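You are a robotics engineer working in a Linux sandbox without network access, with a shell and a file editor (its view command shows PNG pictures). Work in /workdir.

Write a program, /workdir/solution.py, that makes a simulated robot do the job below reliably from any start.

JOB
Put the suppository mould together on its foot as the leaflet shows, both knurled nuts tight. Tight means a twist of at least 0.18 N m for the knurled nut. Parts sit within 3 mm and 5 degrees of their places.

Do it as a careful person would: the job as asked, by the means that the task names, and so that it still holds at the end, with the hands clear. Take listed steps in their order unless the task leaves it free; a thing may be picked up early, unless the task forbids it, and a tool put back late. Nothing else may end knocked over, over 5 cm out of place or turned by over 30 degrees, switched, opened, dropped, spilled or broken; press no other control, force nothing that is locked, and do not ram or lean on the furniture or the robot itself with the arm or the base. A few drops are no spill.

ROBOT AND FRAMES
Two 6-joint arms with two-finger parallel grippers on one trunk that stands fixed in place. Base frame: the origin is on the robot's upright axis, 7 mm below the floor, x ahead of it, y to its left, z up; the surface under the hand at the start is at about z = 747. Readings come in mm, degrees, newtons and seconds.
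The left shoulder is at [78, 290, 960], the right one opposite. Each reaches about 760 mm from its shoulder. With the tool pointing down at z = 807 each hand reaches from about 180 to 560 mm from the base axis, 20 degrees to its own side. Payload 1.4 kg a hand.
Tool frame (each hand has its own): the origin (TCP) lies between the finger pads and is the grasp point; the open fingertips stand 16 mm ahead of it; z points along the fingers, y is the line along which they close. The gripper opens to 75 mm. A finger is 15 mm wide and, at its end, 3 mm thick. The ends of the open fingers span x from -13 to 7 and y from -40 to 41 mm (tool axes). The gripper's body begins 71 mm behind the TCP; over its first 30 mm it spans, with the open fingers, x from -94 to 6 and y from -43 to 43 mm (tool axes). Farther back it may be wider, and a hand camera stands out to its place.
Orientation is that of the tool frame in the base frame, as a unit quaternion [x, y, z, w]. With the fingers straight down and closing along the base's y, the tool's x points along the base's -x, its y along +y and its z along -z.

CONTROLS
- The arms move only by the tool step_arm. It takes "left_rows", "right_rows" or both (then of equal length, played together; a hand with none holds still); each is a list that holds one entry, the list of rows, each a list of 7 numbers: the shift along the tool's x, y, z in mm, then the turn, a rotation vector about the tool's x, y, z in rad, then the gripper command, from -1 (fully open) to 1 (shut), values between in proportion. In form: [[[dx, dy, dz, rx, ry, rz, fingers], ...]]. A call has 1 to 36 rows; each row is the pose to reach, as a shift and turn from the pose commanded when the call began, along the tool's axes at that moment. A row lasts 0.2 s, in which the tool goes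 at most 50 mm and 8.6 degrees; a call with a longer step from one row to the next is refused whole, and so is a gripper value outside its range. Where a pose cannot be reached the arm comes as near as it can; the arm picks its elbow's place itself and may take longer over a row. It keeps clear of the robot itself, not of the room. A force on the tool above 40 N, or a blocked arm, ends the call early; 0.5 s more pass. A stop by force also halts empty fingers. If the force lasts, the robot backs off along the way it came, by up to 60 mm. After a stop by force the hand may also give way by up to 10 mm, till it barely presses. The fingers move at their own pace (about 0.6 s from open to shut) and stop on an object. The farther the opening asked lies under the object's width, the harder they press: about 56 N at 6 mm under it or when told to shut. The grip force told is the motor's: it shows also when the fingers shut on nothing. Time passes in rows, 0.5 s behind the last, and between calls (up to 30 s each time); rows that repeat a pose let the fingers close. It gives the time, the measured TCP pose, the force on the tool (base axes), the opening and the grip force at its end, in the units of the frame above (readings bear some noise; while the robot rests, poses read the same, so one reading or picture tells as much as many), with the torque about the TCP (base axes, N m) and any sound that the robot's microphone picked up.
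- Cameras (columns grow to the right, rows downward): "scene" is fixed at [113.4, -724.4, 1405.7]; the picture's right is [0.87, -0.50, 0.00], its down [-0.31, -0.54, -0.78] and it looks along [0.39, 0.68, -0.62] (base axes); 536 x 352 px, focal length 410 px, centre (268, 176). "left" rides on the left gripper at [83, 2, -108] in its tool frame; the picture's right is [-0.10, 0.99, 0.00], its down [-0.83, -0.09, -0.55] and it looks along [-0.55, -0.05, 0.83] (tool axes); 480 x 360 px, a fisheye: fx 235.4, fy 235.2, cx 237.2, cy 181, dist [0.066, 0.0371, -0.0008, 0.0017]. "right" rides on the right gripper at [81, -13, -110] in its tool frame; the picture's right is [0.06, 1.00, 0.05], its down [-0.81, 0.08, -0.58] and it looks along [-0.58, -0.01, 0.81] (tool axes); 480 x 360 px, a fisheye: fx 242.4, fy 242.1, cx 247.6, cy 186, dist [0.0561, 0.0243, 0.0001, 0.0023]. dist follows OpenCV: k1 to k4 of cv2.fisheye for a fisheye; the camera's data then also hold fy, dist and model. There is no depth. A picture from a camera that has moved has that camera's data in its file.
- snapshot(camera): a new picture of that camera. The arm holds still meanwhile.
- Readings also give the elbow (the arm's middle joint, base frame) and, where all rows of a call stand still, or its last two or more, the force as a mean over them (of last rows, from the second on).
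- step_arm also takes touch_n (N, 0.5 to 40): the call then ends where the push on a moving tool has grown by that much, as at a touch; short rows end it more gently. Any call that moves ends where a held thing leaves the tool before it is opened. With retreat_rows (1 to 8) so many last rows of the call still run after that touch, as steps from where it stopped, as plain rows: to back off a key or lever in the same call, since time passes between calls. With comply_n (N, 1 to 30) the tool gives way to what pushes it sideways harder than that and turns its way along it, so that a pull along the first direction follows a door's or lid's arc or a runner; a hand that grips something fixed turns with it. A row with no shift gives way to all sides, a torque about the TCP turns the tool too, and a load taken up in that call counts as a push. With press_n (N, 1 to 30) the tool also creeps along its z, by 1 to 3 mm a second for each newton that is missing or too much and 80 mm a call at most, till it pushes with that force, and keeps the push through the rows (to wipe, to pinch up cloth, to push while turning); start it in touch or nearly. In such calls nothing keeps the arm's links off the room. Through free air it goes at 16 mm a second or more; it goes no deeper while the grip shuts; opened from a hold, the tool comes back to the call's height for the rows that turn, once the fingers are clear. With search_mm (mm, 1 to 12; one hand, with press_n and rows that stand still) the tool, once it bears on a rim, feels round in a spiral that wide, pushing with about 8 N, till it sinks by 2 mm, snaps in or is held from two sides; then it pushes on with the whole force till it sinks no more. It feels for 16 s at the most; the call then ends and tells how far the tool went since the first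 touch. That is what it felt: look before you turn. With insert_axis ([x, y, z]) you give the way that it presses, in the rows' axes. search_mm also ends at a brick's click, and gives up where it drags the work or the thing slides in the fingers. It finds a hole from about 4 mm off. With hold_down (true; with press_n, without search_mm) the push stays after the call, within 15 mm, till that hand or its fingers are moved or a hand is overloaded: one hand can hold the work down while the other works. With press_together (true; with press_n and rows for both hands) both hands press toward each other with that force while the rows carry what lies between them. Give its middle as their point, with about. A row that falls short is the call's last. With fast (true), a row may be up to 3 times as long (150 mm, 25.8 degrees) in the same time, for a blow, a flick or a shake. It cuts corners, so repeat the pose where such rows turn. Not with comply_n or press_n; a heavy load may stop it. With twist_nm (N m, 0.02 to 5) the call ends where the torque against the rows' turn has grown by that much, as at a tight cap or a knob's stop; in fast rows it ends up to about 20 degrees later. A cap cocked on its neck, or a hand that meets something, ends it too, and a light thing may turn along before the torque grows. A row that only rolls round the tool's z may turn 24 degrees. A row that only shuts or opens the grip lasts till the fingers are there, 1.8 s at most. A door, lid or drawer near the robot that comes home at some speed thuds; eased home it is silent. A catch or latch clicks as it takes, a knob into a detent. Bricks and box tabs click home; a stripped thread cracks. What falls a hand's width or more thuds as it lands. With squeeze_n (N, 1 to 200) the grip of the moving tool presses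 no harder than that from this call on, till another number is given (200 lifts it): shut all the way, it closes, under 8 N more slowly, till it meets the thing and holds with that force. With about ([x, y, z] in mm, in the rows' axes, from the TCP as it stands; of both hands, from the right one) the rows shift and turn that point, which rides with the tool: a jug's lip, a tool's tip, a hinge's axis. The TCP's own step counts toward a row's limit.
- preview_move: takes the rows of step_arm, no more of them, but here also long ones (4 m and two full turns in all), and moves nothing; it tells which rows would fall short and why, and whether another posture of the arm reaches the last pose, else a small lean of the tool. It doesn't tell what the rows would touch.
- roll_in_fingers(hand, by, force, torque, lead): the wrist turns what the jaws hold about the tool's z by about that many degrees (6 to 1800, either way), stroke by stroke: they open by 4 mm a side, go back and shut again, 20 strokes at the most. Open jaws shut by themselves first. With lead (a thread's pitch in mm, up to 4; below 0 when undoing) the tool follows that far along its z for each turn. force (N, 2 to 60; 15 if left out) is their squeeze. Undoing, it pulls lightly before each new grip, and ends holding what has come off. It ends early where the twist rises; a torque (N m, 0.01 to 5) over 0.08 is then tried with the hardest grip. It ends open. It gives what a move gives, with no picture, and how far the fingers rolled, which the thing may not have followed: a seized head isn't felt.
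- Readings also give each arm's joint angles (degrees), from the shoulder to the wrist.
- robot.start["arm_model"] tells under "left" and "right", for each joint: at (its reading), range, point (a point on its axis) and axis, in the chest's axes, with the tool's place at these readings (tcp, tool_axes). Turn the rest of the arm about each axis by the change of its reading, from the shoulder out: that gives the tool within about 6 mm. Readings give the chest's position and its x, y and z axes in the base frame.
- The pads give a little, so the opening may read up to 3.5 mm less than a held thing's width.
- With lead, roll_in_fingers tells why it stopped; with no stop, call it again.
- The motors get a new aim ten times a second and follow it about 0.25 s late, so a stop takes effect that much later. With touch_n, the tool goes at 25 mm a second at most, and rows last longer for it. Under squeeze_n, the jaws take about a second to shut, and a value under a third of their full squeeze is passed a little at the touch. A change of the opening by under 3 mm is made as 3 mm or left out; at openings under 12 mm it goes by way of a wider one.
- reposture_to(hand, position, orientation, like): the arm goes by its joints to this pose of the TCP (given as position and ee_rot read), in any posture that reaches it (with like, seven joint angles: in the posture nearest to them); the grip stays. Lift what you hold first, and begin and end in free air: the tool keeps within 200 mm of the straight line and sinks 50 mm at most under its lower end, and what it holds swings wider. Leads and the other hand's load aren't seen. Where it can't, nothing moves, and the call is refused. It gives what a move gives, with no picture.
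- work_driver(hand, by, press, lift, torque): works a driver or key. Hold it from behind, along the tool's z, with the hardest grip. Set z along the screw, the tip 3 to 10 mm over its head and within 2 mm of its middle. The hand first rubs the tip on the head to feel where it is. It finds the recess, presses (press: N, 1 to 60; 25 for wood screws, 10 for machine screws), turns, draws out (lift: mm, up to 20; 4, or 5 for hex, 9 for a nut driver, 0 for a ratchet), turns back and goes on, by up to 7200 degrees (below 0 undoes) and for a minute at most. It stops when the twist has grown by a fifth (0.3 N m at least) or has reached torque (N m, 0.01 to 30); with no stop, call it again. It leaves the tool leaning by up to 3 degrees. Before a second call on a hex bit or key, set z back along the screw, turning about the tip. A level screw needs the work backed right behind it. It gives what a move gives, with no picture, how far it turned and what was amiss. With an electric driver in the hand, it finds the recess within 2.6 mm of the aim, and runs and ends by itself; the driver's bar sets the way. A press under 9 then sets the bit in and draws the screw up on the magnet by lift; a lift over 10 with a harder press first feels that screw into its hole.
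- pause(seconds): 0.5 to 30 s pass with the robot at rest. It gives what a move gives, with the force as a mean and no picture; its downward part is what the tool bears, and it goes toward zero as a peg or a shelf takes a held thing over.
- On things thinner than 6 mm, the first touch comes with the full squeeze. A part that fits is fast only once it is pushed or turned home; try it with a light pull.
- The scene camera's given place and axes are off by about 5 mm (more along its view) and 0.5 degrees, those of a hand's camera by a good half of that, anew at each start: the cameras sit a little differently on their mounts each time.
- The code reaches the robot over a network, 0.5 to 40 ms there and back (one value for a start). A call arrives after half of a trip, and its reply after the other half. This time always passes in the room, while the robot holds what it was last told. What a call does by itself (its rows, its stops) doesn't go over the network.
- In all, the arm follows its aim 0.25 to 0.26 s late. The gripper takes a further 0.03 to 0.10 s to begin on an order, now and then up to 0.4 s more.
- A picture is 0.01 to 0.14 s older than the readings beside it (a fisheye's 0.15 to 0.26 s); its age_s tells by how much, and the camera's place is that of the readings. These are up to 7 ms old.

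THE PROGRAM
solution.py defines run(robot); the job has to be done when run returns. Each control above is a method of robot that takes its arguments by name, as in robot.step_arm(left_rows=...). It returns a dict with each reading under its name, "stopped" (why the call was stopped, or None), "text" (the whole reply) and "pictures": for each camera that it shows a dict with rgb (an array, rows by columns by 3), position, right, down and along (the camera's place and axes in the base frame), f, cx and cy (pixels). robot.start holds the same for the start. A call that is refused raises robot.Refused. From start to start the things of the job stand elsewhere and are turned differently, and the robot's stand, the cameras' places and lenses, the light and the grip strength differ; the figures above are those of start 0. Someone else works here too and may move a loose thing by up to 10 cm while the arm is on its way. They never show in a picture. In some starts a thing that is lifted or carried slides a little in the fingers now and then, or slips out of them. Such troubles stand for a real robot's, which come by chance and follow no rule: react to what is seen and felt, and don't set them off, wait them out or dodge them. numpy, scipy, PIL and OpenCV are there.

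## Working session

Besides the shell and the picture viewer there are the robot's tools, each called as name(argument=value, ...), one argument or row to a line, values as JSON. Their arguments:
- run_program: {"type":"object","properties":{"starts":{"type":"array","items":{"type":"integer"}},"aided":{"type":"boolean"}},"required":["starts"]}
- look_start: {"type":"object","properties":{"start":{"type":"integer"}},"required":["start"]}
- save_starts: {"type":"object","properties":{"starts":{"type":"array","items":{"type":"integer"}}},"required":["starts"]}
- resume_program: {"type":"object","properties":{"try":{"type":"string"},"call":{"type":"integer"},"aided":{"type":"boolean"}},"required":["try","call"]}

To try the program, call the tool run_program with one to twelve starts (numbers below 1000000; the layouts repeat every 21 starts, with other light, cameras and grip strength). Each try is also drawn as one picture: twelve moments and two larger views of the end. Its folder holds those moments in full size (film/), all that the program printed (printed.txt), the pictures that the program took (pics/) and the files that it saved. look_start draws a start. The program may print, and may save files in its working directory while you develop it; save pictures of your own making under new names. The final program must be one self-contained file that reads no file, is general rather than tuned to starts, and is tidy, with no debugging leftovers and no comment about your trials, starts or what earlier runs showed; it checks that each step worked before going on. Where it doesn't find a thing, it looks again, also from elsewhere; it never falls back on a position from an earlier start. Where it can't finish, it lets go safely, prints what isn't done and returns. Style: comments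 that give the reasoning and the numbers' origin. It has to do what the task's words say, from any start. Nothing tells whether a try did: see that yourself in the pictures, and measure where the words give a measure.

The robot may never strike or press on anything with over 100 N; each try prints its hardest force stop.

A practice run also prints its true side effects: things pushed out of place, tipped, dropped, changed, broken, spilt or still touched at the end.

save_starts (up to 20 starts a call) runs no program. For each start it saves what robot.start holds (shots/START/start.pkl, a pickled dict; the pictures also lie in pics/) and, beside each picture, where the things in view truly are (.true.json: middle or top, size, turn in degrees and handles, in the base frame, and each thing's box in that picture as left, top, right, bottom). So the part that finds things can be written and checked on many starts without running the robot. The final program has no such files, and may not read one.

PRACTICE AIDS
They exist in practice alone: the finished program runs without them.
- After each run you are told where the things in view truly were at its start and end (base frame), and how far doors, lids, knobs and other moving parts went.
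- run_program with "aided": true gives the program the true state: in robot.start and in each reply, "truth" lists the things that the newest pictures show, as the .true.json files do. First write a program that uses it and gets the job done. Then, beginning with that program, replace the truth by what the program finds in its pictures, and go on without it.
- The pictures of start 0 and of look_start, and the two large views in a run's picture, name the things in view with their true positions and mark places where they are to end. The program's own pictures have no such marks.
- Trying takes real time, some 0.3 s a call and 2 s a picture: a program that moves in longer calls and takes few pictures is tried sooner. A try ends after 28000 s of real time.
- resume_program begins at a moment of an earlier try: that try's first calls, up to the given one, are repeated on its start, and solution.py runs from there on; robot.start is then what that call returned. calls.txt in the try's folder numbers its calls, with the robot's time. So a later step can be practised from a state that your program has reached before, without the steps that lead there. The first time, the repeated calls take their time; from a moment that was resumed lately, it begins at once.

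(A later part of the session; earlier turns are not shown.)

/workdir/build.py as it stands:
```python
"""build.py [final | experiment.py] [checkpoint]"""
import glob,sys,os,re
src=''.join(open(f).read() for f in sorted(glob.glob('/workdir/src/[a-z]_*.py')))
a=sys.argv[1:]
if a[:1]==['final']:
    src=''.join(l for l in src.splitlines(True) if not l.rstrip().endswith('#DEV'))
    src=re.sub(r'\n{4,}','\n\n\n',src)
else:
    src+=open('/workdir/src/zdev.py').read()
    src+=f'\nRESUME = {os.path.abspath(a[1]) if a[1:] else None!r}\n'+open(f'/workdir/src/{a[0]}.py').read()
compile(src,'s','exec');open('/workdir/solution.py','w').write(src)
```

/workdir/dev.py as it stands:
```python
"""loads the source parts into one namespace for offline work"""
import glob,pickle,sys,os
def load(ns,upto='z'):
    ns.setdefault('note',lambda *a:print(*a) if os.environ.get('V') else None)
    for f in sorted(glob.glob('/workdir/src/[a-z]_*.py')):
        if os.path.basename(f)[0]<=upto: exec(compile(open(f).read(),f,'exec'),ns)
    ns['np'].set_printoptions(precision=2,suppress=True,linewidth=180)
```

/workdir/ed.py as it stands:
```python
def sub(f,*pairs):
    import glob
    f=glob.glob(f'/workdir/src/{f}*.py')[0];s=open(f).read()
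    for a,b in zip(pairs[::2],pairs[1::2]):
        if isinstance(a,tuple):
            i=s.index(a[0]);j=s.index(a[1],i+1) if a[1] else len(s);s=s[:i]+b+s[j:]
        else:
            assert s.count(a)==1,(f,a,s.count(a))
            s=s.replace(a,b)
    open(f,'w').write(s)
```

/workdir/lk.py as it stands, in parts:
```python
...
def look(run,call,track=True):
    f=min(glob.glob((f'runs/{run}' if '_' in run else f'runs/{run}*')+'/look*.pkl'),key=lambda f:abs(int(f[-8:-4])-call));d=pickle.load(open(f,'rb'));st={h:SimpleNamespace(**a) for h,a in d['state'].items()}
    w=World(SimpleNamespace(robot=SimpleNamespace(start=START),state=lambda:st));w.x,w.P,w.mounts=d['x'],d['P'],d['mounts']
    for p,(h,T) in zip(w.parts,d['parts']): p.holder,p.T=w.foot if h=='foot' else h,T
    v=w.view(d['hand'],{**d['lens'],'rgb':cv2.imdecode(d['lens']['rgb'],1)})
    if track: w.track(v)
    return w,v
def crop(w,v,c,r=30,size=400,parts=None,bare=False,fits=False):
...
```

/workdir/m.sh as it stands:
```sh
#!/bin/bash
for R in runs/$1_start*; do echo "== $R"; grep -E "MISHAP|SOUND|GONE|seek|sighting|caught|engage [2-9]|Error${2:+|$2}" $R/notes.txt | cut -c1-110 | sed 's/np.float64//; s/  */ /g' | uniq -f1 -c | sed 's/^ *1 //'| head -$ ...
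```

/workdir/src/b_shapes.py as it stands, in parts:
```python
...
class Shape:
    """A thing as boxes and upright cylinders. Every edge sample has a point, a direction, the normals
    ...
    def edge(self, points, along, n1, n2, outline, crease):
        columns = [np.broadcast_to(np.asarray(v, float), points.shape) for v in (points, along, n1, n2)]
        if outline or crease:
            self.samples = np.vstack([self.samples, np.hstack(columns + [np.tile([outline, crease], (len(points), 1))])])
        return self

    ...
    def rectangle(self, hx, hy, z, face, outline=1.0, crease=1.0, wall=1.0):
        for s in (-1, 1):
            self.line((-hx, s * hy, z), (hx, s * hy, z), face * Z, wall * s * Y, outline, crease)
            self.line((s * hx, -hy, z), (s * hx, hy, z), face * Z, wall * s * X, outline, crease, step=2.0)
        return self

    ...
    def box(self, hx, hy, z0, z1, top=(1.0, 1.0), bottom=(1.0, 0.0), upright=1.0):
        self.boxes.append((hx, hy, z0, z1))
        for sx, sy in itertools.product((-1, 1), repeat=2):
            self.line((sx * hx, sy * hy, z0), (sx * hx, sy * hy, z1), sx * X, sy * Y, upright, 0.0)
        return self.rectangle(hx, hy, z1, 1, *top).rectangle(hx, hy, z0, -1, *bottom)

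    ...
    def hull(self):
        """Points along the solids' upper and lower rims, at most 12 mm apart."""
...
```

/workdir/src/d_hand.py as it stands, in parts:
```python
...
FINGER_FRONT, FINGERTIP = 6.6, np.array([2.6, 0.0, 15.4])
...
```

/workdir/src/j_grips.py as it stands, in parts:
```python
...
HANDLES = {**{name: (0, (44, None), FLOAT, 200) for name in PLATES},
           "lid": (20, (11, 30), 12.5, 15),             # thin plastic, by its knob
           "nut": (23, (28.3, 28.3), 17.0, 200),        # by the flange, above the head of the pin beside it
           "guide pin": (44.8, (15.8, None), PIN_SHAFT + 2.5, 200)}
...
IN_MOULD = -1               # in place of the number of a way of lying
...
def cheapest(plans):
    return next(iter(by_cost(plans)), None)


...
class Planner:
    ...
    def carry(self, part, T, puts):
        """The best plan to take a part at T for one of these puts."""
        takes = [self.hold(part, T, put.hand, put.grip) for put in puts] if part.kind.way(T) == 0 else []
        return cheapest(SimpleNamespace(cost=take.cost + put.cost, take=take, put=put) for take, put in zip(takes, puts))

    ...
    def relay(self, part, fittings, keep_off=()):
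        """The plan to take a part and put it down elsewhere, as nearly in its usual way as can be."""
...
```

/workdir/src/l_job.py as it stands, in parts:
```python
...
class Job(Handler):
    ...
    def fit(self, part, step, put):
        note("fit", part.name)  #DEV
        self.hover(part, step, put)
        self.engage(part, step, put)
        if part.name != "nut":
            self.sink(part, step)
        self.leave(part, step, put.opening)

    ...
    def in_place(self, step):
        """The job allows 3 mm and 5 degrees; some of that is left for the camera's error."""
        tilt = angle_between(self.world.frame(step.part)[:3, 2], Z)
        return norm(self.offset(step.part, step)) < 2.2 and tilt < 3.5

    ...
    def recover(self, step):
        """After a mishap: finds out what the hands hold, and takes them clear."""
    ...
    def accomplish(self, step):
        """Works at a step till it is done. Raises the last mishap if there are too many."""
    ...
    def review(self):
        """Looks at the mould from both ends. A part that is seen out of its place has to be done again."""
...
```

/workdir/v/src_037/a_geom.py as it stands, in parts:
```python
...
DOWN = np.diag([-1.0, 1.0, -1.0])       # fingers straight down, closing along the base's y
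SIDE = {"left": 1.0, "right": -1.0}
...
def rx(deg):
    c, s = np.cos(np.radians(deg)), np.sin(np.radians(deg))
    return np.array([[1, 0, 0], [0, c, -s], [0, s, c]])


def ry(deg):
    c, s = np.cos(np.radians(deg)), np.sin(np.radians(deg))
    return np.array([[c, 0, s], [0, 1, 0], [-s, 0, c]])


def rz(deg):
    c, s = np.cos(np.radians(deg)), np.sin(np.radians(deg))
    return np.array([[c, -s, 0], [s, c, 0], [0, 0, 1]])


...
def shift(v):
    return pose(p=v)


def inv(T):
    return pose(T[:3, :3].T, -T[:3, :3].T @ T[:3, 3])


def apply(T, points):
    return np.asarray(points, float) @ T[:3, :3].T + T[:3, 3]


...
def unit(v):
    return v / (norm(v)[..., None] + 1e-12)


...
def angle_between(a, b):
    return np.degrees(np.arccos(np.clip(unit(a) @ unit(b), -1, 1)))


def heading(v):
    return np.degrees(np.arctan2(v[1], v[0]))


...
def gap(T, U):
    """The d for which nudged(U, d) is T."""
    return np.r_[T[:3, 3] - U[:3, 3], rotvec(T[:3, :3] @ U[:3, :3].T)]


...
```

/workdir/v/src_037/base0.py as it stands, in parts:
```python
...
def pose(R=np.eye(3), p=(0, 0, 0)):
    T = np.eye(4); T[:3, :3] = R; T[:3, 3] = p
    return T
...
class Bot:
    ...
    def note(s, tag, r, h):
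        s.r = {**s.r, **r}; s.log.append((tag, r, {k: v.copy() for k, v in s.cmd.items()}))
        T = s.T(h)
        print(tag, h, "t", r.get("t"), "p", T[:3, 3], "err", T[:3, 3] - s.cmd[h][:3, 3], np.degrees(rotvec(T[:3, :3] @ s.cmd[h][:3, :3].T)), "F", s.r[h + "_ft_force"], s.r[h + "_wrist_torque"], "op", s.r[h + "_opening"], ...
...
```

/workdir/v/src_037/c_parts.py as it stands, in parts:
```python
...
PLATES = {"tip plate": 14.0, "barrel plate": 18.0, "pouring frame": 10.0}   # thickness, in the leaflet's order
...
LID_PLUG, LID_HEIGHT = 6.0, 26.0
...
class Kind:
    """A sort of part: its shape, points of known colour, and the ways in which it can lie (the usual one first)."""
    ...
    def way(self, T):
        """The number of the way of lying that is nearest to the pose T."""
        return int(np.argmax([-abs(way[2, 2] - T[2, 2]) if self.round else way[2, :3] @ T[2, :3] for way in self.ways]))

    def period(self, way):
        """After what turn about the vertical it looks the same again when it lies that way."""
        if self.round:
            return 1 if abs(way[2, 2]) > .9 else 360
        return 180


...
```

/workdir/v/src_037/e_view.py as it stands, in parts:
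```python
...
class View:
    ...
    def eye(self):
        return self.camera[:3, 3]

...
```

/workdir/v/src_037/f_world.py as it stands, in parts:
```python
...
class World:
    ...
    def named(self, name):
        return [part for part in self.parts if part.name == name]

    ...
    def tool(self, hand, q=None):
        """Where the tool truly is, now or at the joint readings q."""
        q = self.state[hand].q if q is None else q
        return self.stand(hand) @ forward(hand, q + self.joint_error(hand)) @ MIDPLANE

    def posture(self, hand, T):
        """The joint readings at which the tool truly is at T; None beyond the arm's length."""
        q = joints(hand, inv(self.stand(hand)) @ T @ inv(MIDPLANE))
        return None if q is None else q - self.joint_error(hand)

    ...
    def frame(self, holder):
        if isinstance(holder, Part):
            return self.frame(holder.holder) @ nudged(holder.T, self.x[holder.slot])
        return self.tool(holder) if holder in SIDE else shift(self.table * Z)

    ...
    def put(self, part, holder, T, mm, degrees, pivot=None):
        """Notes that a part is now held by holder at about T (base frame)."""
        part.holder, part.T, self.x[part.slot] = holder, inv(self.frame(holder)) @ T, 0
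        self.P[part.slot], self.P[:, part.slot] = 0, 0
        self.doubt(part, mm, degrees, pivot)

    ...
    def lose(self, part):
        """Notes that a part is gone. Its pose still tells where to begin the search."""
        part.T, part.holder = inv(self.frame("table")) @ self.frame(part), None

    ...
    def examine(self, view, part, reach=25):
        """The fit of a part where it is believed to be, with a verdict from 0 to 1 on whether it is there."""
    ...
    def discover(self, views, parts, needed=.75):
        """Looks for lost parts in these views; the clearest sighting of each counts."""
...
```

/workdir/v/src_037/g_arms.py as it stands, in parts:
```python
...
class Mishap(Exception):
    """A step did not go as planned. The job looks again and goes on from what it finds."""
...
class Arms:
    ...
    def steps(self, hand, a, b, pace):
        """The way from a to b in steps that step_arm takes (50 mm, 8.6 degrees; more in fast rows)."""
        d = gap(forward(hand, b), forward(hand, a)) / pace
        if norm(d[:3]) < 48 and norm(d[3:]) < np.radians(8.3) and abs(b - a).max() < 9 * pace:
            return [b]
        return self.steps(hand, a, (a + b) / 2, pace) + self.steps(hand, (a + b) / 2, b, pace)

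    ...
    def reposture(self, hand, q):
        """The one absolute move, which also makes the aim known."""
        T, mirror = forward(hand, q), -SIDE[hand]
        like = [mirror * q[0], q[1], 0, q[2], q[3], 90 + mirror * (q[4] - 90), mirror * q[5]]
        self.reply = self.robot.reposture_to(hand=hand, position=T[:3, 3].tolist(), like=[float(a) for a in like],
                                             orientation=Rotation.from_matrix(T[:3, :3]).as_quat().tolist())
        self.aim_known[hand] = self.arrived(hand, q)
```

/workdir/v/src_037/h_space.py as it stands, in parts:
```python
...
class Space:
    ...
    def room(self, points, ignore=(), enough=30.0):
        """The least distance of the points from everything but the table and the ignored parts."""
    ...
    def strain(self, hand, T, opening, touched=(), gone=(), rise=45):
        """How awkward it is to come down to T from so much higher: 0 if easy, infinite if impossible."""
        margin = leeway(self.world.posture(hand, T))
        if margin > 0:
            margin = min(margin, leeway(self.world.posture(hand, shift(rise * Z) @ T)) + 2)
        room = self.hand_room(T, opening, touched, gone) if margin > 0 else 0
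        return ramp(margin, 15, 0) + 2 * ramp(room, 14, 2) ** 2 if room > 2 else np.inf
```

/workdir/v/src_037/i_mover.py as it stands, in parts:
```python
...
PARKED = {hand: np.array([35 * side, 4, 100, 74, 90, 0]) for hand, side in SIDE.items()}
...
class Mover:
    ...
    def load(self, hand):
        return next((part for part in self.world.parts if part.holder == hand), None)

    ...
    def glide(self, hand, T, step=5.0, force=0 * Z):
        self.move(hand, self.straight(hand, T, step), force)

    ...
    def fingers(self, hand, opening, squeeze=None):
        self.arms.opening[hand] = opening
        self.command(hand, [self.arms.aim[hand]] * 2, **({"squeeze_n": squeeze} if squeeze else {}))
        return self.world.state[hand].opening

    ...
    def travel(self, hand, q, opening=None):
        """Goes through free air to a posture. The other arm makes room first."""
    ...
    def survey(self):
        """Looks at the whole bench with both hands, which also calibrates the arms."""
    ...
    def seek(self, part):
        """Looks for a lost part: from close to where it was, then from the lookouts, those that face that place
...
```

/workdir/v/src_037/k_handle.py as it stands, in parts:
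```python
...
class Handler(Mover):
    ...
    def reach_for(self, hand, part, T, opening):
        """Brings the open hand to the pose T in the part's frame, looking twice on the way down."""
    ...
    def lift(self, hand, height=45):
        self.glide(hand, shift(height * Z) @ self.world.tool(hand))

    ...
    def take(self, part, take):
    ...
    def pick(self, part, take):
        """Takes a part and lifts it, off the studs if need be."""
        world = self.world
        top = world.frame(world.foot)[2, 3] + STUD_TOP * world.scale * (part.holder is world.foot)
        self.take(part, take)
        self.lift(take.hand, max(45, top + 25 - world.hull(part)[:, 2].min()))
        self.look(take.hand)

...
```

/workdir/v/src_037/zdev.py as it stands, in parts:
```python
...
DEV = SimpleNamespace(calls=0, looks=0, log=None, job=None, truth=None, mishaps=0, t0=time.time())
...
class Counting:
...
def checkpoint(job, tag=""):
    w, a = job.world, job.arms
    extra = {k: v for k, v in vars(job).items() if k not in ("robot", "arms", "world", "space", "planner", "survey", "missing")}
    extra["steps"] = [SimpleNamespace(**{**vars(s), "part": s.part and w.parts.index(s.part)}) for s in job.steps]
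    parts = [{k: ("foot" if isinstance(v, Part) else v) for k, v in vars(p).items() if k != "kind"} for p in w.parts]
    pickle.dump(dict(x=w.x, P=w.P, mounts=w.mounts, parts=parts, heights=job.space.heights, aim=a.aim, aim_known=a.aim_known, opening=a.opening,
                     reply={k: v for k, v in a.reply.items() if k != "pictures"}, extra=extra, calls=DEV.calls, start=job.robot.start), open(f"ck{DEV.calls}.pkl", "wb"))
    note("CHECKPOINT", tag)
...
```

View /workdir/v/m.png

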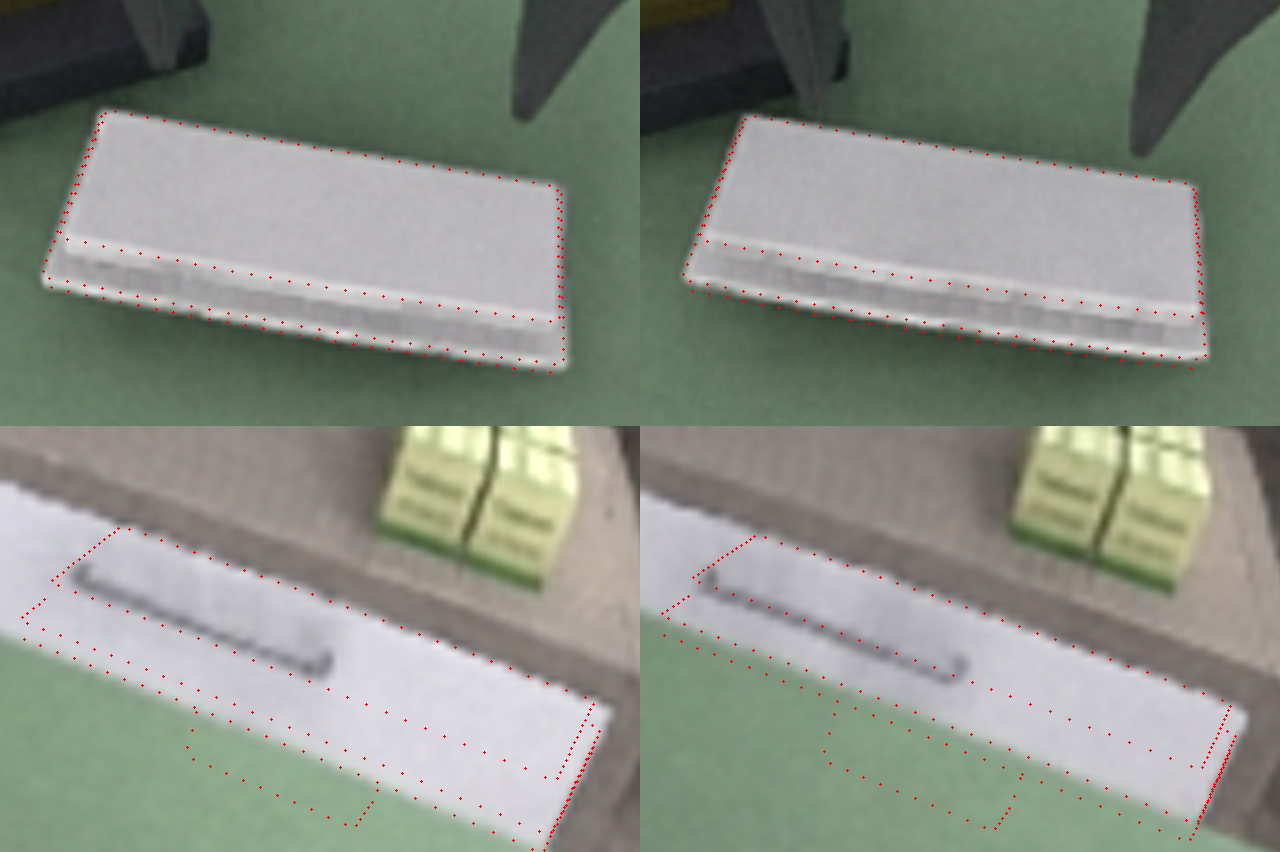

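```bash
cd /workdir && cat > /tmp/e.py <<'EOF'
from ed import sub
sub('c_',
'''        if self.round:
            return 1 if abs(way[2, 2]) > .9 else 360
        return 180
''','''        if self.round:
            return 1 if abs(way[2, 2]) > .9 else 360
        return 180 if abs(way[2, :3]).max() > .9 else 360
''',
('def lid_kind():','def block_kind'),'''def lid_kind():
    """After a fall it may also rest on its knob and one long edge, or on the knob alone."""
    none = (0.0, 0.0)
    shape = Shape().box(43.8, 18.85, LID_PLUG, 9, top=(1.0, 1.0), bottom=none, upright=0.0)
    shape.box(15.1, 5.45, 9, LID_HEIGHT, top=(.3, 0.0), bottom=none, upright=.3)
    shape.box(41.6, 14.7, 0, LID_PLUG, top=none, bottom=none, upright=0.0)
    shape.rectangle(41.6, 14.7, 0, -1, wall=0).rectangle(43.8, 18.85, LID_PLUG, -1, wall=0)      # these show from below only
    return Kind("lid", shape, {"light": itertools.product((-39, 0, 39), (-14, 14), [9])}, [np.eye(3), rx(128.2), rx(180)])


''')
sub('f_',
'(1 if kind.way(fit.T) else 1.5)','(1 if kind.way(fit.T) or part.grip else 1.5)')
sub('j_',
'''SHAFT_HANDLE = 14.0         # from its tip, where a pin is taken whose head is hemmed in
''','''SHAFT_HANDLE = 14.0         # from its tip, where a pin is taken whose head is hemmed in
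RIM_HANDLE = 9.4, (35, None)            # an overturned lid is taken across its long sides
STRADDLE, SWEEP = 52.0, 72.0            # and set up by fingers so far apart, in a push of this length
''',
('''    height, widths, lowest, squeeze = HANDLES''','''    handles = [(height'''),
'''    height, widths, lowest, squeeze = HANDLES[kind.name]
    if kind.name == "lid" and way > 0:
        height, widths = RIM_HANDLE
    lying = np.eye(4) if way == IN_MOULD else pose(kind.ways[way][:3, :3], kind.ways[way][:3, 3] * scale)
    turns = range(0, 360, 20 if kind.period(lying) == 1 else 90 if widths[1] else 180)
    askew = (kind.period(lying) == 360) * {"nut": 22, "guide pin": 35}.get(kind.name, 0)   # on their sides they are also held aslant
''',
'''            return self.carry(part, T, fittings[:8])
''','''            return self.carry(part, T, fittings[:8])
        if part.name == "lid":
            return self.toppling(part, T)
''',
'''    def onward(self''','''    def toppling(self, lid, T):
        """The best plan to tip an overturned lid at T back over a long edge. The open fingers pass on both
        sides of the knob; leaning like a shovel, they raise the plate rather than shove it along."""
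        world, plans = self.world, []
        middle = np.r_[apply(T, RIM_HANDLE[0] * Z)[:2], world.table + 14]    # under the plate's edge, and over it once it is back
        for hand, side, lean in itertools.product(SIDE, (-1, 1), (30, 15, 0)):
            along = side * unit(np.cross(Z, T[:3, 0]))
            R = rz(heading(-along)) @ ry(lean) @ DOWN
            start = pose(R, middle - 30 * along - R @ FINGERTIP)
            if along @ T[:3, 2] < .3 and min(self.space.room(world.hull(lid, T) + far * along, [lid]) for far in (25, 55)) > 5:
                cost = self.space.strain(hand, start, STRADDLE, [lid]) + 1 - lean / 30 + self.whim * self.chance.random()
                cost += sum(self.space.strain(hand, shift(far * along) @ start, STRADDLE, gone=[lid]) for far in (SWEEP / 2, SWEEP)) / 2
                plans.append(SimpleNamespace(cost=cost, hand=hand, T=inv(T) @ start, way=SWEEP * along + 8 * Z))
        return cheapest(plans)

    def onward(self''')
sub('k_',
'''            raise Mishap(f"the {part.name} is not between the fingers")
''','''            if part.holder == "table":
                self.world.lose(part)
            raise Mishap(f"the {part.name} is not between the fingers")
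''',
'''    def haul(self''','''    def topple(self, lid, plan):
        """Tips an overturned lid over. How it comes to lie has to be seen anew."""
        note("topple", plan.hand, lid.kind.way(lid.T), plan.cost)  #DEV
        self.reach_for(plan.hand, lid, plan.T, STRADDLE)
        self.glide(plan.hand, shift(plan.way) @ self.world.tool(plan.hand), 3.0)
        self.world.lose(lid)
        self.lift(plan.hand)

    def haul(self''')
sub('l_',
'''                return self.fit(part, step, plan.put)
''','''                return self.fit(part, step, plan.put)
            if part.name == "lid" and part.kind.way(part.T) and (plan := planner.toppling(part, world.frame(part))):
                return self.topple(part, plan)
''',
'''A part that is seen out of its place has to be done again."""''','''A part that is seen out of its place has to be done again.
        The plates are hidden by now, but they are down if the nuts are."""''',
'''            step.done = self.in_place(step)

    def withdraw''','''            step.done = step.name in PLATES or self.in_place(step)

    def withdraw''')
EOF
python3 -c "exec(open('/tmp/e.py').read())"
cat > src/x8.py <<'EOF'
def run(robot):
    """drops the lid so that it lands anyhow, then sets it up"""
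    robot = Counting(robot)
    job = Job(robot); w = job.world; job.survey(); lid, = w.named("lid"); rng = np.random.default_rng(int(w.table * 1000))
    def truth():
        for cam in ("scene", "left", "right"):
            t = [(t["centre"], t["tilt"]) for t in robot.snapshot(camera=cam).get("truth", []) if "lid" in t["name"]]
            if t: return t[0]
    step = job.steps[-1]
    for k in range(5):
        checkpoint(job)
        try:
            fittings = job.planner.fittings(lid, step.place)
            for _ in range(7):
                try:
                    if not lid.holder:
                        job.seek(lid); note("TELL found", lid.holder, lid.kind.way(lid.T), w.middle(lid), truth())
                    if lid.kind.way(lid.T) == 0: break
                    plan = job.planner.toppling(lid, w.frame(lid))
                    if plan and (k % 2 or _): job.topple(lid, plan)
                    else: note("TELL relay", job.relay(lid, fittings), truth())
                except Mishap as m:
                    note("MISHAP", str(m)); job.recover(step)
            if k == 4: break
            plan = job.planner.relay(lid, ()); hand = plan.take.hand
            job.pick(lid, plan.take)
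            spot = plan.put.T[:3, 3]
            for _ in range(3000):
                T = pose(rz(rng.uniform(0, 360)) @ rx(rng.choice([-1, 1]) * rng.uniform(95, 175 - _ / 40)), spot + rng.uniform(70, 130) * Z) @ inv(lid.T)
                if job.space.strain(hand, T, 40, rise=0) < 3: break
            else: T = shift(60 * Z) @ w.tool(hand)
            job.travel(hand, job.posture(hand, T)); note("TELL drop", angle_between(w.frame(lid)[:3, 2], Z))
            job.fingers(hand, 75); w.lose(lid)
        except Mishap as m:
            note("MISHAP", str(m)); job.recover(step)
            if job.load("left") or job.load("right"): job.relay(lid)
EOF
python3 build.py x8 && export OMP_NUM_THREADS=1 OPENBLAS_NUM_THREADS=1 && (python3 off.py $(seq 0 10) > /tmp/o1 & python3 off.py $(seq 11 20) > /tmp/o2; wait; cat /tmp/o1 /tmp/o2 | cut -c1-130)
```

```text
0 22s scale +0.004 z +0.7 off [-6.96 -5.2 ] rms 1.5 seen 77 missed 
1 24s scale +0.003 z -0.7 off [-0.12 -2.88] rms 1.4 seen 75 missed 
2 23s scale +0.003 z +1.2 off [-3.11 -2.6 ] rms 1.4 seen 77 missed 
3 23s scale +0.002 z +1.4 off [-2.07 -0.07] rms 0.9 seen 83 missed 
4 23s scale +0.004 z +1.2 off [-1.04 -3.31] rms 1.2 seen 80 missed 
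5 26s scale +0.002 z +2.8 off [4.38 2.  ] rms 0.7 seen 80 missed 
6 26s scale +0.003 z -1.9 off [ 0.11 -0.82] rms 0.8 seen 78 missed 
7 23s scale +0.004 z +1.4 off [-3.04 -1.24] rms 0.9 seen 75 missed 
8 23s scale +0.002 z +0.5 off [8.22 0.89] rms 0.8 seen 85 missed 
9 22s scale +0.004 z +2.6 off [ 5.38 -2.09] rms 0.7 seen 80 missed 
10 22s scale +0.001 z +1.8 off [-4.81  3.64] rms 1.1 seen 78 missed 
11 24s scale +0.004 z +1.2 off [-3.11 -3.26] rms 1.6 seen 75 missed 
12 26s scale -0.001 z +0.5 off [-6.25  1.92] rms 0.7 seen 80 missed 
13 23s scale +0.004 z +1.8 off [-5.19  0.57] rms 0.5 seen 76 missed 
14 24s scale +0.003 z +1.8 off [-6.19  2.32] rms 1.0 seen 76 missed 
15 26s scale +0.005 z -2.2 off [-0.94 -6.47] rms 1.8 seen 74 missed 
16 23s scale +0.005 z +2.0 off [ 0.43 -0.74] rms 0.5 seen 83 missed 
17 22s scale +0.004 z -1.2 off [-2.99 -6.86] rms 2.2 seen 71 missed 
18 24s scale +0.006 z -0.7 off [-3.68  0.16] rms 1.1 seen 79 missed 
19 23s scale +0.001 z +1.5 off [5.73 1.15] rms 0.7 seen 74 missed 
20 22s scale +0.003 z +0.7 off [ 2.46 -1.15] rms 0.7 seen 79 missed 
```

run_program(
  starts=[63,64,65,66],
  aided=true,
)

```text
start 63: the program ran to its end; ended at 248 s after 97 calls; force stops 0; side effects: none; picture: runs/038_start63/film.png
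truly, at the start (base frame, mm): tip plate middle [477.0, 156.0, 754.0], turned 107.0 degrees; barrel plate middle [678.0, -182.0, 756.0], turned -92.0 degrees; pouring frame middle [639.0, 131.0, 752.0], turned 96.0 degrees; guide pin middle [470.0, -330.0, 753.0], turned 166.0 degrees; guide pin middle [399.0, -88.0, 753.0], turned -11.0 degrees; dust lid middle [444.0, -413.0, 759.0], turned 111.0 degrees; knurled nut middle [439.0, -177.0, 761.0], turned 52.0 degrees; knurled nut middle [440.0, 31.0, 761.0], turned 170.0 degrees; pin block middle [496.0, -13.0, 763.0], turned -136.0 degrees; mould foot middle [574.0, -147.0, 779.0], turned -100.0 degrees
truly, at the end (base frame, mm): tip plate middle [477.0, 156.0, 754.0], turned 107.0 degrees; barrel plate middle [678.0, -182.0, 756.0], turned -92.0 degrees; pouring frame middle [639.0, 131.0, 752.0], turned 96.0 degrees; guide pin middle [470.0, -330.0, 753.0], turned 166.0 degrees; guide pin middle [399.0, -88.0, 753.0], turned -11.0 degrees; dust lid middle [369.0, -454.0, 759.0], turned 119.0 degrees; knurled nut middle [439.0, -177.0, 761.0], turned 52.0 degrees; knurled nut middle [440.0, 31.0, 761.0], turned 170.0 degrees; mould foot middle [574.0, -147.0, 779.0], turned -100.0 degrees

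start 64: the program ran to its end; ended at 289 s after 105 calls; force stops 0; side effects: none; picture: runs/038_start64/film.png
truly, at the start (base frame, mm): tip plate middle [409.0, -367.0, 746.0], turned 97.0 degrees; barrel plate middle [560.0, 231.0, 748.0], turned -138.0 degrees; pouring frame middle [326.0, 46.0, 744.0], turned 117.0 degrees; guide pin middle [419.0, -158.0, 745.0], turned 64.0 degrees; guide pin middle [482.0, -229.0, 745.0], turned 93.0 degrees; dust lid middle [557.0, -309.0, 752.0], turned 79.0 degrees; knurled nut middle [684.0, -165.0, 754.0], turned -68.0 degrees; knurled nut middle [659.0, 62.0, 754.0], turned -148.0 degrees; pin block middle [484.0, -39.0, 756.0], turned -72.0 degrees; mould foot middle [606.0, -113.0, 774.0], turned -96.0 degrees
truly, at the end (base frame, mm): tip plate middle [409.0, -367.0, 746.0], turned 97.0 degrees; barrel plate middle [560.0, 231.0, 748.0], turned -138.0 degrees; pouring frame middle [326.0, 46.0, 744.0], turned 117.0 degrees; guide pin middle [419.0, -158.0, 745.0], turned 64.0 degrees; guide pin middle [482.0, -229.0, 745.0], turned 93.0 degrees; dust lid middle [484.0, -321.0, 752.0], turned 80.0 degrees; knurled nut middle [684.0, -165.0, 754.0], turned -68.0 degrees; knurled nut middle [659.0, 62.0, 754.0], turned -148.0 degrees; mould foot middle [606.0, -113.0, 774.0], turned -96.0 degrees; pin block middle [484.0, -39.0, 756.0], turned -72.0 degrees; leaflet middle [850.0, -87.0, 866.0], turned -96.0 degrees

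start 65: the program ran to its end; ended at 253 s after 102 calls; force stops 0; side effects: none; picture: runs/038_start65/film.png
truly, at the start (base frame, mm): tip plate middle [352.0, 192.0, 742.0], turned -31.0 degrees; barrel plate middle [739.0, -304.0, 744.0], turned 105.0 degrees; pouring frame middle [599.0, 254.0, 740.0], turned -16.0 degrees; guide pin middle [396.0, -5.0, 741.0], turned -101.0 degrees; guide pin middle [513.0, -147.0, 741.0], turned 85.0 degrees; dust lid middle [433.0, -299.0, 748.0], turned 37.0 degrees; knurled nut middle [550.0, 144.0, 750.0], turned -104.0 degrees; knurled nut middle [406.0, -108.0, 750.0], turned -178.0 degrees; pin block middle [480.0, 56.0, 752.0], turned -33.0 degrees; mould foot middle [631.0, -48.0, 770.0], turned -80.0 degrees
truly, at the end (base frame, mm): tip plate middle [352.0, 192.0, 742.0], turned -31.0 degrees; barrel plate middle [739.0, -304.0, 744.0], turned 105.0 degrees; pouring frame middle [599.0, 254.0, 740.0], turned -16.0 degrees; guide pin middle [396.0, -5.0, 741.0], turned -101.0 degrees; guide pin middle [513.0, -147.0, 741.0], turned 85.0 degrees; dust lid middle [421.0, -259.0, 748.0], turned 14.0 degrees; knurled nut middle [550.0, 144.0, 750.0], turned -104.0 degrees; knurled nut middle [406.0, -108.0, 750.0], turned -178.0 degrees; mould foot middle [631.0, -48.0, 770.0], turned -80.0 degrees; pin block middle [480.0, 56.0, 752.0], turned -33.0 degrees

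start 66: the program ran to its end; ended at 266 s after 104 calls; force stops 0; side effects: none; picture: runs/038_start66/film.png
truly, at the start (base frame, mm): tip plate middle [581.0, -332.0, 749.0], turned -10.0 degrees; barrel plate middle [397.0, 227.0, 751.0], turned 131.0 degrees; pouring frame middle [543.0, 275.0, 747.0], turned -74.0 degrees; guide pin middle [572.0, 132.0, 748.0], turned -18.0 degrees; guide pin middle [391.0, 76.0, 748.0], turned 85.0 degrees; dust lid middle [402.0, -150.0, 754.0], turned -25.0 degrees; knurled nut middle [469.0, -256.0, 756.0], turned -59.0 degrees; knurled nut middle [403.0, -99.0, 756.0], turned 115.0 degrees; pin block middle [464.0, 65.0, 785.0], turned 91.0 degrees; mould foot middle [606.0, -40.0, 774.0], turned -119.0 degrees
truly, at the end (base frame, mm): tip plate middle [581.0, -332.0, 749.0], turned -10.0 degrees; barrel plate middle [397.0, 227.0, 751.0], turned 131.0 degrees; pouring frame middle [543.0, 275.0, 747.0], turned -74.0 degrees; guide pin middle [572.0, 132.0, 748.0], turned -18.0 degrees; guide pin middle [391.0, 76.0, 748.0], turned 85.0 degrees; dust lid middle [405.0, -129.0, 754.0], turned 12.0 degrees; knurled nut middle [469.0, -256.0, 756.0], turned -59.0 degrees; knurled nut middle [404.0, -99.0, 756.0], turned 114.0 degrees; pin block middle [464.0, 65.0, 785.0], turned 91.0 degrees; mould foot middle [606.0, -40.0, 774.0], turned -119.0 degrees
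```

```bash
cd /workdir && for R in runs/038_*; do echo == $R; grep -E "TELL|MISHAP|topple|sighting" $R/notes.txt | cut -c1-150 | sed 's/np.float64//; s/  */ /g'; done
```

```text
== runs/038_start63
46 MISHAP the lid has been moved
61 TELL drop 0.86
64 sighting ((0.95), array([ 371.12, -457.48, 746.71]), 0, 224)
65 TELL found table 0 [ 370.95 -457.64 759.1 ] ([380.0, -453.0, 759.0], 0)
78 TELL drop 1.12
81 sighting ((0.98), array([ 357.09, -455.85, 746.59]), 0, 225)
82 TELL found table 0 [ 357.05 -455.89 758.92] ([366.0, -452.0, 759.0], 0)
93 TELL drop 1.04
96 sighting ((0.99), array([ 360.01, -457.95, 746.53]), 0, 233)
97 TELL found table 0 [ 360.02 -457.92 758.79] ([369.0, -454.0, 759.0], 0)
== runs/038_start64
53 TELL drop 2.14
56 sighting ((0.99), array([ 539.79, -317.43, 738.96]), 0, 221)
57 TELL found table 0 [ 539.75 -317.44 752.5 ] ([542.0, -314.0, 752.0], 0)
70 TELL drop 1.63
73 sighting ((0.95), array([ 513.88, -319.81, 739.5 ]), 0, 215)
74 TELL found table 0 [ 513.75 -319.89 753.16] ([516.0, -317.0, 752.0], 0)
86 TELL drop 2.15
89 sighting ((1.0), array([ 486.69, -317.16, 739.77]), 0, 218)
90 TELL found table 0 [ 486.65 -317.2 753.34] ([489.0, -314.0, 752.0], 0)
101 TELL drop 1.17
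104 sighting ((0.99), array([ 482.15, -323.83, 739.91]), 0, 230)
105 TELL found table 0 [ 482.14 -323.83 753.4 ] ([484.0, -321.0, 752.0], 0)
== runs/038_start65
53 TELL drop 0.98
56 sighting ((1.0), array([ 423.24, -292.81, 735.46]), 0, 227)
57 TELL found table 0 [ 423.23 -292.88 749.02] ([428.0, -290.0, 748.0], 0)
68 TELL drop 0.67
71 sighting ((0.99), array([ 427.23, -285.54, 735.28]), 0, 234)
72 TELL found table 0 [ 427.22 -285.59 748.83] ([432.0, -283.0, 748.0], 0)
83 TELL drop 0.81
86 sighting ((1.0), array([ 419.18, -261.37, 734.9 ]), 0, 230)
87 TELL found table 0 [ 419.14 -261.44 748.5 ] ([424.0, -259.0, 748.0], 0)
98 TELL drop 0.80
101 sighting ((1.0), array([ 416.6 , -261.18, 734.91]), 0, 229)
102 TELL found table 0 [ 416.56 -261.24 748.5 ] ([421.0, -259.0, 748.0], 0)
== runs/038_start66
53 TELL drop 0.55
56 sighting ((0.99), array([ 393.35, -156.17, 742.51]), 0, 232)
57 TELL found table 0 [ 393.34 -156.16 755.12] ([396.0, -156.0, 754.0], 0)
69 TELL drop 0.98
72 sighting ((0.99), array([ 388.55, -160.32, 743.05]), 0, 235)
73 TELL found table 0 [ 388.56 -160.32 755.63] ([392.0, -160.0, 754.0], 0)
85 TELL drop 1.07
88 sighting ((0.99), array([ 382.65, -161.96, 743.53]), 0, 235)
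89 TELL found table 0 [ 382.65 -161.96 756.1 ] ([386.0, -162.0, 754.0], 0)
100 TELL drop 1.23
103 sighting ((0.98), array([ 401.59, -128.36, 743.69]), 0, 253)
104 TELL found table 0 [ 401.59 -128.37 756.26] ([405.0, -129.0, 754.0], 0)
```

```bash
cd /workdir && cat > src/x9.py <<'EOF'
def run(robot):
    """from a finished mould with the lid lying about"""
    robot = Counting(robot)
    robot.start = dict(robot.start); robot.start["pictures"] = {h: robot.snapshot(camera=h)["pictures"][h] for h in SIDE}
    job = Job(robot); w = job.world; lid, = w.named("lid")
    for step in job.steps[:-1]:
        p = next(p for p in w.named(step.name) if not p.holder)
        w.put(p, w.foot, w.frame(w.foot) @ shift(step.place), 1.5, .5); step.part, step.done = p, True
    old = w.sightings; w.sightings = lambda v, p, n: [] if p.name in PLATES else old(v, p, n - .1 * (p is w.foot))
    for h in SIDE: job.arms.reposture(h, PARKED[h]); job.fingers(h, 75)
    robot.start["pictures"] = {h: robot.snapshot(camera=h)["pictures"][h] for h in SIDE}
    job.survey(); w.sightings = old
    note("TELL", [(p.name, p.holder is not None, p.kind.way(p.T)) for p in w.parts], w.scale, w.table)
    job.accomplish(job.steps[-1]); job.review(); job.withdraw()
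EOF
python3 build.py x9
```

```text
(no output)
```

resume_program(
  try="037_start1009",
  call=892,
  aided=true,
)

```text
start 1009: the program crashed; ended at 3480 s after 331 calls; force stops 0; side effects: the hand isn't clear of sm lid; picture: runs/039_start1009/film.png
truly, at the start (base frame, mm): tip plate middle [409.0, -367.0, 746.0], turned 97.0 degrees; barrel plate middle [560.0, 231.0, 748.0], turned -138.0 degrees; pouring frame middle [326.0, 46.0, 744.0], turned 117.0 degrees; guide pin middle [419.0, -158.0, 745.0], turned 64.0 degrees; guide pin middle [482.0, -229.0, 745.0], turned 93.0 degrees; dust lid middle [557.0, -309.0, 752.0], turned 79.0 degrees; knurled nut middle [684.0, -165.0, 754.0], turned -68.0 degrees; knurled nut middle [659.0, 62.0, 754.0], turned -148.0 degrees; pin block middle [484.0, -39.0, 756.0], turned -72.0 degrees; mould foot middle [606.0, -113.0, 774.0], turned -96.0 degrees
truly, at the end (base frame, mm): tip plate middle [465.0, -277.0, 763.0], turned -114.0 degrees; barrel plate middle [465.0, -277.0, 780.0], turned -114.0 degrees; pouring frame middle [465.0, -277.0, 795.0], turned 66.0 degrees; guide pin middle [442.0, -328.0, 787.0], turned 143.0 degrees; guide pin middle [488.0, -226.0, 787.0], turned 45.0 degrees; dust lid middle [378.0, -486.0, 752.0], turned 114.0 degrees; knurled nut middle [499.0, -203.0, 815.0], turned 102.0 degrees; knurled nut middle [432.0, -350.0, 815.0], turned -8.0 degrees; mould foot middle [466.0, -276.0, 774.0], turned -114.0 degrees
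Traceback (most recent call last):
  File "solution.py", line 2320, in run
    job.accomplish(job.steps[-1]); job.review(); job.withdraw()
    ~~~~~~~~~~~~~~^^^^^^^^^^^^^^^
  File "solution.py", line 2193, in accomplish
    self.advance(step)
    ~~~~~~~~~~~~^^^^^^
  File "solution.py", line 2163, in advance
    return early and self.relay(early) or self.fetch(step)
                                          ~~~~~~~~~~^^^^^^
  File "solution.py", line 2130, in fetch
    elif any(self.relay(part, fittings) for part in parts):
         ~~~^^^^^^^^^^^^^^^^^^^^^^^^^^^^^^^^^^^^^^^^^^^^^^
  File "solution.py", line 2130, in <genexpr>
    elif any(self.relay(part, fittings) for part in parts):
             ~~~~~~~~~~^^^^^^^^^^^^^^^^
  File "solution.py", line 1893, in relay
    self.pick(part, plan.take)
    ~~~~~~~~~^^^^^^^^^^^^^^^^^
  File "solution.py", line 1786, in pick
    self.take(part, take)
    ~~~~~~~~~^^^^^^^^^^^^
  File "solution.py", line 1772, in take
    self.grasp(hand, part, grip)
    ~~~~~~~~~~^^^^^^^^^^^^^^^^^^
  File "solution.py", line 1760, in grasp
    raise Mishap(f"the {part.name} is not between the fingers")
<run_path>.Mishap: the lid is not between the fingers
```

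```bash
cd /workdir && R=runs/039_start1009; grep -vE "settle|CHECK" $R/notes.txt | cut -c1-170 | sed 's/np.float64//; s/  */ /g' | head -70
```

```text
50 TELL [('foot', True, 0), ('tip plate', True, 0), ('barrel plate', True, 0), ('pouring frame', True, 0), ('pin block', True, 0), ('lid', True, 2), ('nut', True, 0), ('n
50 topple right 2 2.00
52 look r lid:0.81/1.0/0.7 nut:0.93/0.9/0.5
54 look r lid:0.80/1.0/1.6 nut:0.95/0.9/0.6
59 seek lid [ 430.93 -450.33 26.84]
61 look r nut:0.93/0.9/1.1
61 sighting ((0.79), array([ 376.33, -482.97, 766.12]), 2, 188)
61 topple right 2 0.52
63 look r lid:0.86/1.0/0.3 !nut:1.00/0.2/0.6
65 look r lid:0.81/1.0/1.0 !nut:1.00/0.2/0.5
70 seek lid [ 376.62 -483.01 26.94]
72 look r 
72 sighting ((0.75), array([ 321.65, -513.27, 760.18]), 1, 193)
74 look r 
74 sighting ((0.84), array([ 321.86, -513.48, 760.3 ]), 1, 184)
74 topple right 1 0.38
76 look r lid:0.83/1.0/2.1
78 look r lid:0.86/1.0/2.1
83 seek lid [ 319.45 -513.61 21.14]
85 look r 
85 sighting ((0.83), array([ 274.27, -540.77, 759.4 ]), 1, 198)
87 look r 
87 sighting ((0.75), array([ 273.62, -541.12, 760.36]), 1, 368)
87 topple right 1 0.00
89 look r lid:0.86/1.0/1.4
91 look r lid:0.84/1.0/1.2
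95 seek lid [ 270.83 -541.24 21.14]
97 look r 
97 sighting ((0.75), array([ 227.48, -567.33, 760.07]), 1, 197)
99 look r 
99 sighting ((0.86), array([ 227.51, -566.96, 760.12]), 1, 184)
99 topple right 1 0.00
101 look r lid:0.83/1.0/2.2
103 look r lid:0.84/1.0/1.8
107 seek lid [ 225.41 -567.51 21.21]
109 look r 
109 sighting ((0.77), array([ 180.94, -595.44, 760.09]), 1, 197)
109 topple right 1 0.00
111 look r lid:0.81/1.0/1.8
113 look r lid:0.84/1.0/1.6
117 seek lid [ 179.16 -595.99 21.21]
119 look r 
119 sighting ((0.85), array([ 133.97, -623.65, 759.51]), 1, 195)
119 pick right lid 10 0 way 1
121 look r lid:0.77/1.0/2.8
123 look r lid:0.76/1.0/1.5
126 shut 32.60 36.40
127 look r lid:0.86/0.8/1.0
127 in hand [ 0.58 -0.5 1.37] [-0.11 0.27 0.68]
128 MISHAP the right arm stopped: stopped in row 8 (right hand): the held thing left the tool; the commanded pose is now the measured one
132 look r 
132 seek lid [ 134.2 -628.57 56.04]
135 look r 
135 sighting ((0.88), array([ 129.4 , -626.17, 760.22]), 1, 218)
135 pick right lid 10 0 way 1
137 look r lid:0.58/1.0/1.4
139 look r lid:0.82/1.0/2.6
143 shut 32.60 36.40
144 look r lid:0.82/0.8/1.0
144 in hand [ 0.15 -0.53 1.29] [-0.21 0.16 0.77]
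146 look r lid:0.81/0.8/2.3
146 set down lid [ 370.8 -505.31 759.52]
149 look r !pour:0.88/0.0/1.1 lid:0.86/0.8/0.9
151 lower [-0.5 0.34 -0.59] [-0.05 0.04 0.03] [-0.5, 0.8, 0.6] 2.10
155 look r !pour:0.86/0.0/1.2 lid:0.83/1.0/3.1
155 topple right 1 0.50
157 look r lid:0.63/1.0/2.2
159 jolted lid 0.66 0.82 [-1.1 -0.86 -0.63 0.07 -0. -0.16]
159 look r lid:0.82/1.0/1.2 !nut:0.99/0.2/0.8
164 seek lid [ 369.12 -504.81 21.13]
```

```bash
cd /workdir && cat > /tmp/e.py <<'EOF'
from ed import sub
sub('j_',
'''STRADDLE, SWEEP = 52.0, 72.0            # and set up by fingers so far apart, in a push of this length
''','''STRADDLE = 52.0                         # and set up by fingers so far apart
''',
('    def toppling(self','    def onward'),'''    def toppling(self, lid, T):
        """The best plan to tip an overturned lid at T over a long edge. The open fingers, leaning like a shovel, go
        in under the plate on both sides of the knob and then on at 40 degrees upward; a level push only slides it."""
        world, plans = self.world, []
        for hand, side in itertools.product(SIDE, (-1, 1)):
            along = unit(side * T[:3, 1] * [1, 1, 0])
            R = rz(heading(-along)) @ ry(30) @ DOWN
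            start = pose(R, apply(T, world.scale * np.array([0, -18.85 * side, 9])) - 7 * along - 12 * Z - R @ FINGERTIP)
            ways = [10 * along, 32 * along + 18 * Z]
            if along @ T[:3, 2] < .3 and self.space.room(world.hull(lid, T) + 30 * along, [lid]) > 5:
                cost = self.space.strain(hand, start, STRADDLE, [lid]) + self.whim * self.chance.random()
                cost += self.space.strain(hand, shift(ways[-1]) @ start, STRADDLE, gone=[lid])
                plans.append(SimpleNamespace(cost=cost, hand=hand, T=inv(T) @ start, ways=ways))
        return cheapest(plans)

''')
sub('k_',
'''        self.glide(plan.hand, shift(plan.way) @ self.world.tool(plan.hand), 3.0)
''','''        for way in plan.ways:
            self.glide(plan.hand, shift(way) @ self.world.frame(lid) @ plan.T, 1.5)
            note("  lag", gap(self.world.tool(plan.hand), shift(way) @ self.world.frame(lid) @ plan.T)[:3] @ np.c_[unit(way * [1, 1, 0]), Z])  #DEV
''')
EOF
python3 -c "exec(open('/tmp/e.py').read())"; sed -i 's/^def run(robot):/PATIENCE = 1\ndef run(robot):/' src/x9.py; python3 - <<'EOF'
s=open('/workdir/src/x9.py').read()
s=s.replace("    job.accomplish(job.steps[-1]);","    t = job.topple\n    def topple(*a): t(*a); job.setbacks += .15\n    job.topple = topple\n    job.accomplish(job.steps[-1]);")
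open('/workdir/src/x9.py','w').write(s)
EOF
python3 build.py x9
```

```text
(no output)
```

resume_program(
  try="037_start1009",
  call=892,
  aided=true,
)

```text
start 1009: the program crashed; ended at 2586 s after 50 calls; force stops 0; side effects: none; picture: runs/040_start1009/film.png
truly, at the start (base frame, mm): tip plate middle [409.0, -367.0, 746.0], turned 97.0 degrees; barrel plate middle [560.0, 231.0, 748.0], turned -138.0 degrees; pouring frame middle [326.0, 46.0, 744.0], turned 117.0 degrees; guide pin middle [419.0, -158.0, 745.0], turned 64.0 degrees; guide pin middle [482.0, -229.0, 745.0], turned 93.0 degrees; dust lid middle [557.0, -309.0, 752.0], turned 79.0 degrees; knurled nut middle [684.0, -165.0, 754.0], turned -68.0 degrees; knurled nut middle [659.0, 62.0, 754.0], turned -148.0 degrees; pin block middle [484.0, -39.0, 756.0], turned -72.0 degrees; mould foot middle [606.0, -113.0, 774.0], turned -96.0 degrees
truly, at the end (base frame, mm): tip plate middle [465.0, -277.0, 763.0], turned -114.0 degrees; barrel plate middle [465.0, -277.0, 780.0], turned -114.0 degrees; pouring frame middle [465.0, -277.0, 795.0], turned 66.0 degrees; guide pin middle [442.0, -328.0, 787.0], turned 143.0 degrees; guide pin middle [488.0, -226.0, 787.0], turned 45.0 degrees; dust lid middle [434.0, -448.0, 752.0], turned 119.0 degrees; knurled nut middle [499.0, -203.0, 815.0], turned 102.0 degrees; knurled nut middle [432.0, -350.0, 815.0], turned -8.0 degrees; mould foot middle [466.0, -276.0, 774.0], turned -114.0 degrees
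Traceback (most recent call last):
  File "solution.py", line 2326, in run
    job.accomplish(job.steps[-1]); job.review(); job.withdraw()
    ~~~~~~~~~~~~~~^^^^^^^^^^^^^^^
  File "solution.py", line 2189, in accomplish
    checkpoint(self, step.name)  #DEV
    ~~~~~~~~~~^^^^^^^^^^^^^^^^^
  File "solution.py", line 2289, in checkpoint
    pickle.dump(dict(x=w.x, P=w.P, mounts=w.mounts, parts=parts, heights=job.space.heights, aim=a.aim, aim_known=a.aim_known, opening=a.opening,
    ~~~~~~~~~~~^^^^^^^^^^^^^^^^^^^^^^^^^^^^^^^^^^^^^^^^^^^^^^^^^^^^^^^^^^^^^^^^^^^^^^^^^^^^^^^^^^^^^^^^^^^^^^^^^^^^^^^^^^^^^^^^^^^^^^^^^^^^^^^^^
AttributeError: Can't get local object 'run.<locals>.topple'
```

```bash
cd /workdir && R=runs/040_start1009; grep -vE "settle|CHECK| look" $R/notes.txt | cut -c1-130 | sed 's/np.float64//; s/  */ /g' | head -50; grep -vE "settle|CHECK| look" runs/039_start1009/notes.txt | cut -c1-100 | sed 's/np.float64//; s/  */ /g' | sed -n '38,52p'
```

```text
50 TELL [('foot', True, 0), ('tip plate', True, 0), ('barrel plate', True, 0), ('pouring frame', True, 0), ('pin block', True, 0),
166 pick right lid 0 0 way 0
173 shut 0.00 31.20
173 MISHAP the lid is not between the fingers
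177 seek lid [ 332.29 -526. 12.56]
179 sighting ((0.96), array([ 334.55, -524.54, 751.02]), 0, 228)
179 pick right lid 0 0 way 0
188 shut 0.00 31.20
188 MISHAP the lid is not between the fingers
192 seek lid [ 335.34 -524.61 12.42]
194 sighting ((0.97), array([ 339.87, -521.05, 750.66]), 0, 229)
194 pick right lid 0 0 way 0
201 shut 0.00 31.20
201 MISHAP the lid is not between the fingers
205 seek lid [ 340.64 -520.8 12.3 ]
207 sighting ((0.98), array([ 343.38, -518.98, 750.59]), 0, 228)
```

```bash
cd /workdir && export OMP_NUM_THREADS=1 OPENBLAS_NUM_THREADS=1 && cat > t24.py <<'EOF'
from lk import *
ims=[]
for a in sys.argv[1:]:
    run,c=a.split(':');w,v=look(run,int(c));lid,=w.named('lid')
    if not lid.holder: w.discover([v],[lid])
    im=crop(w,v,w.middle(lid),55,420,[lid]);f=w.examine(v,lid)
    cv2.putText(im,f'{a[-6:]} {lid.kind.way(lid.T)} {f.verdict:.2f}',(5,20),0,.6,(0,255,255),2);ims.append(im)
while len(ims)%3: ims.append(ims[0]*0)
cv2.imwrite('v/m.png',np.vstack([np.hstack(ims[i:i+3]) for i in range(0,len(ims),3)]))
EOF
python3 t24.py 039:54 039:65 039:78 039:74 039:179 038_start63:64
```

```text
(no output)
```

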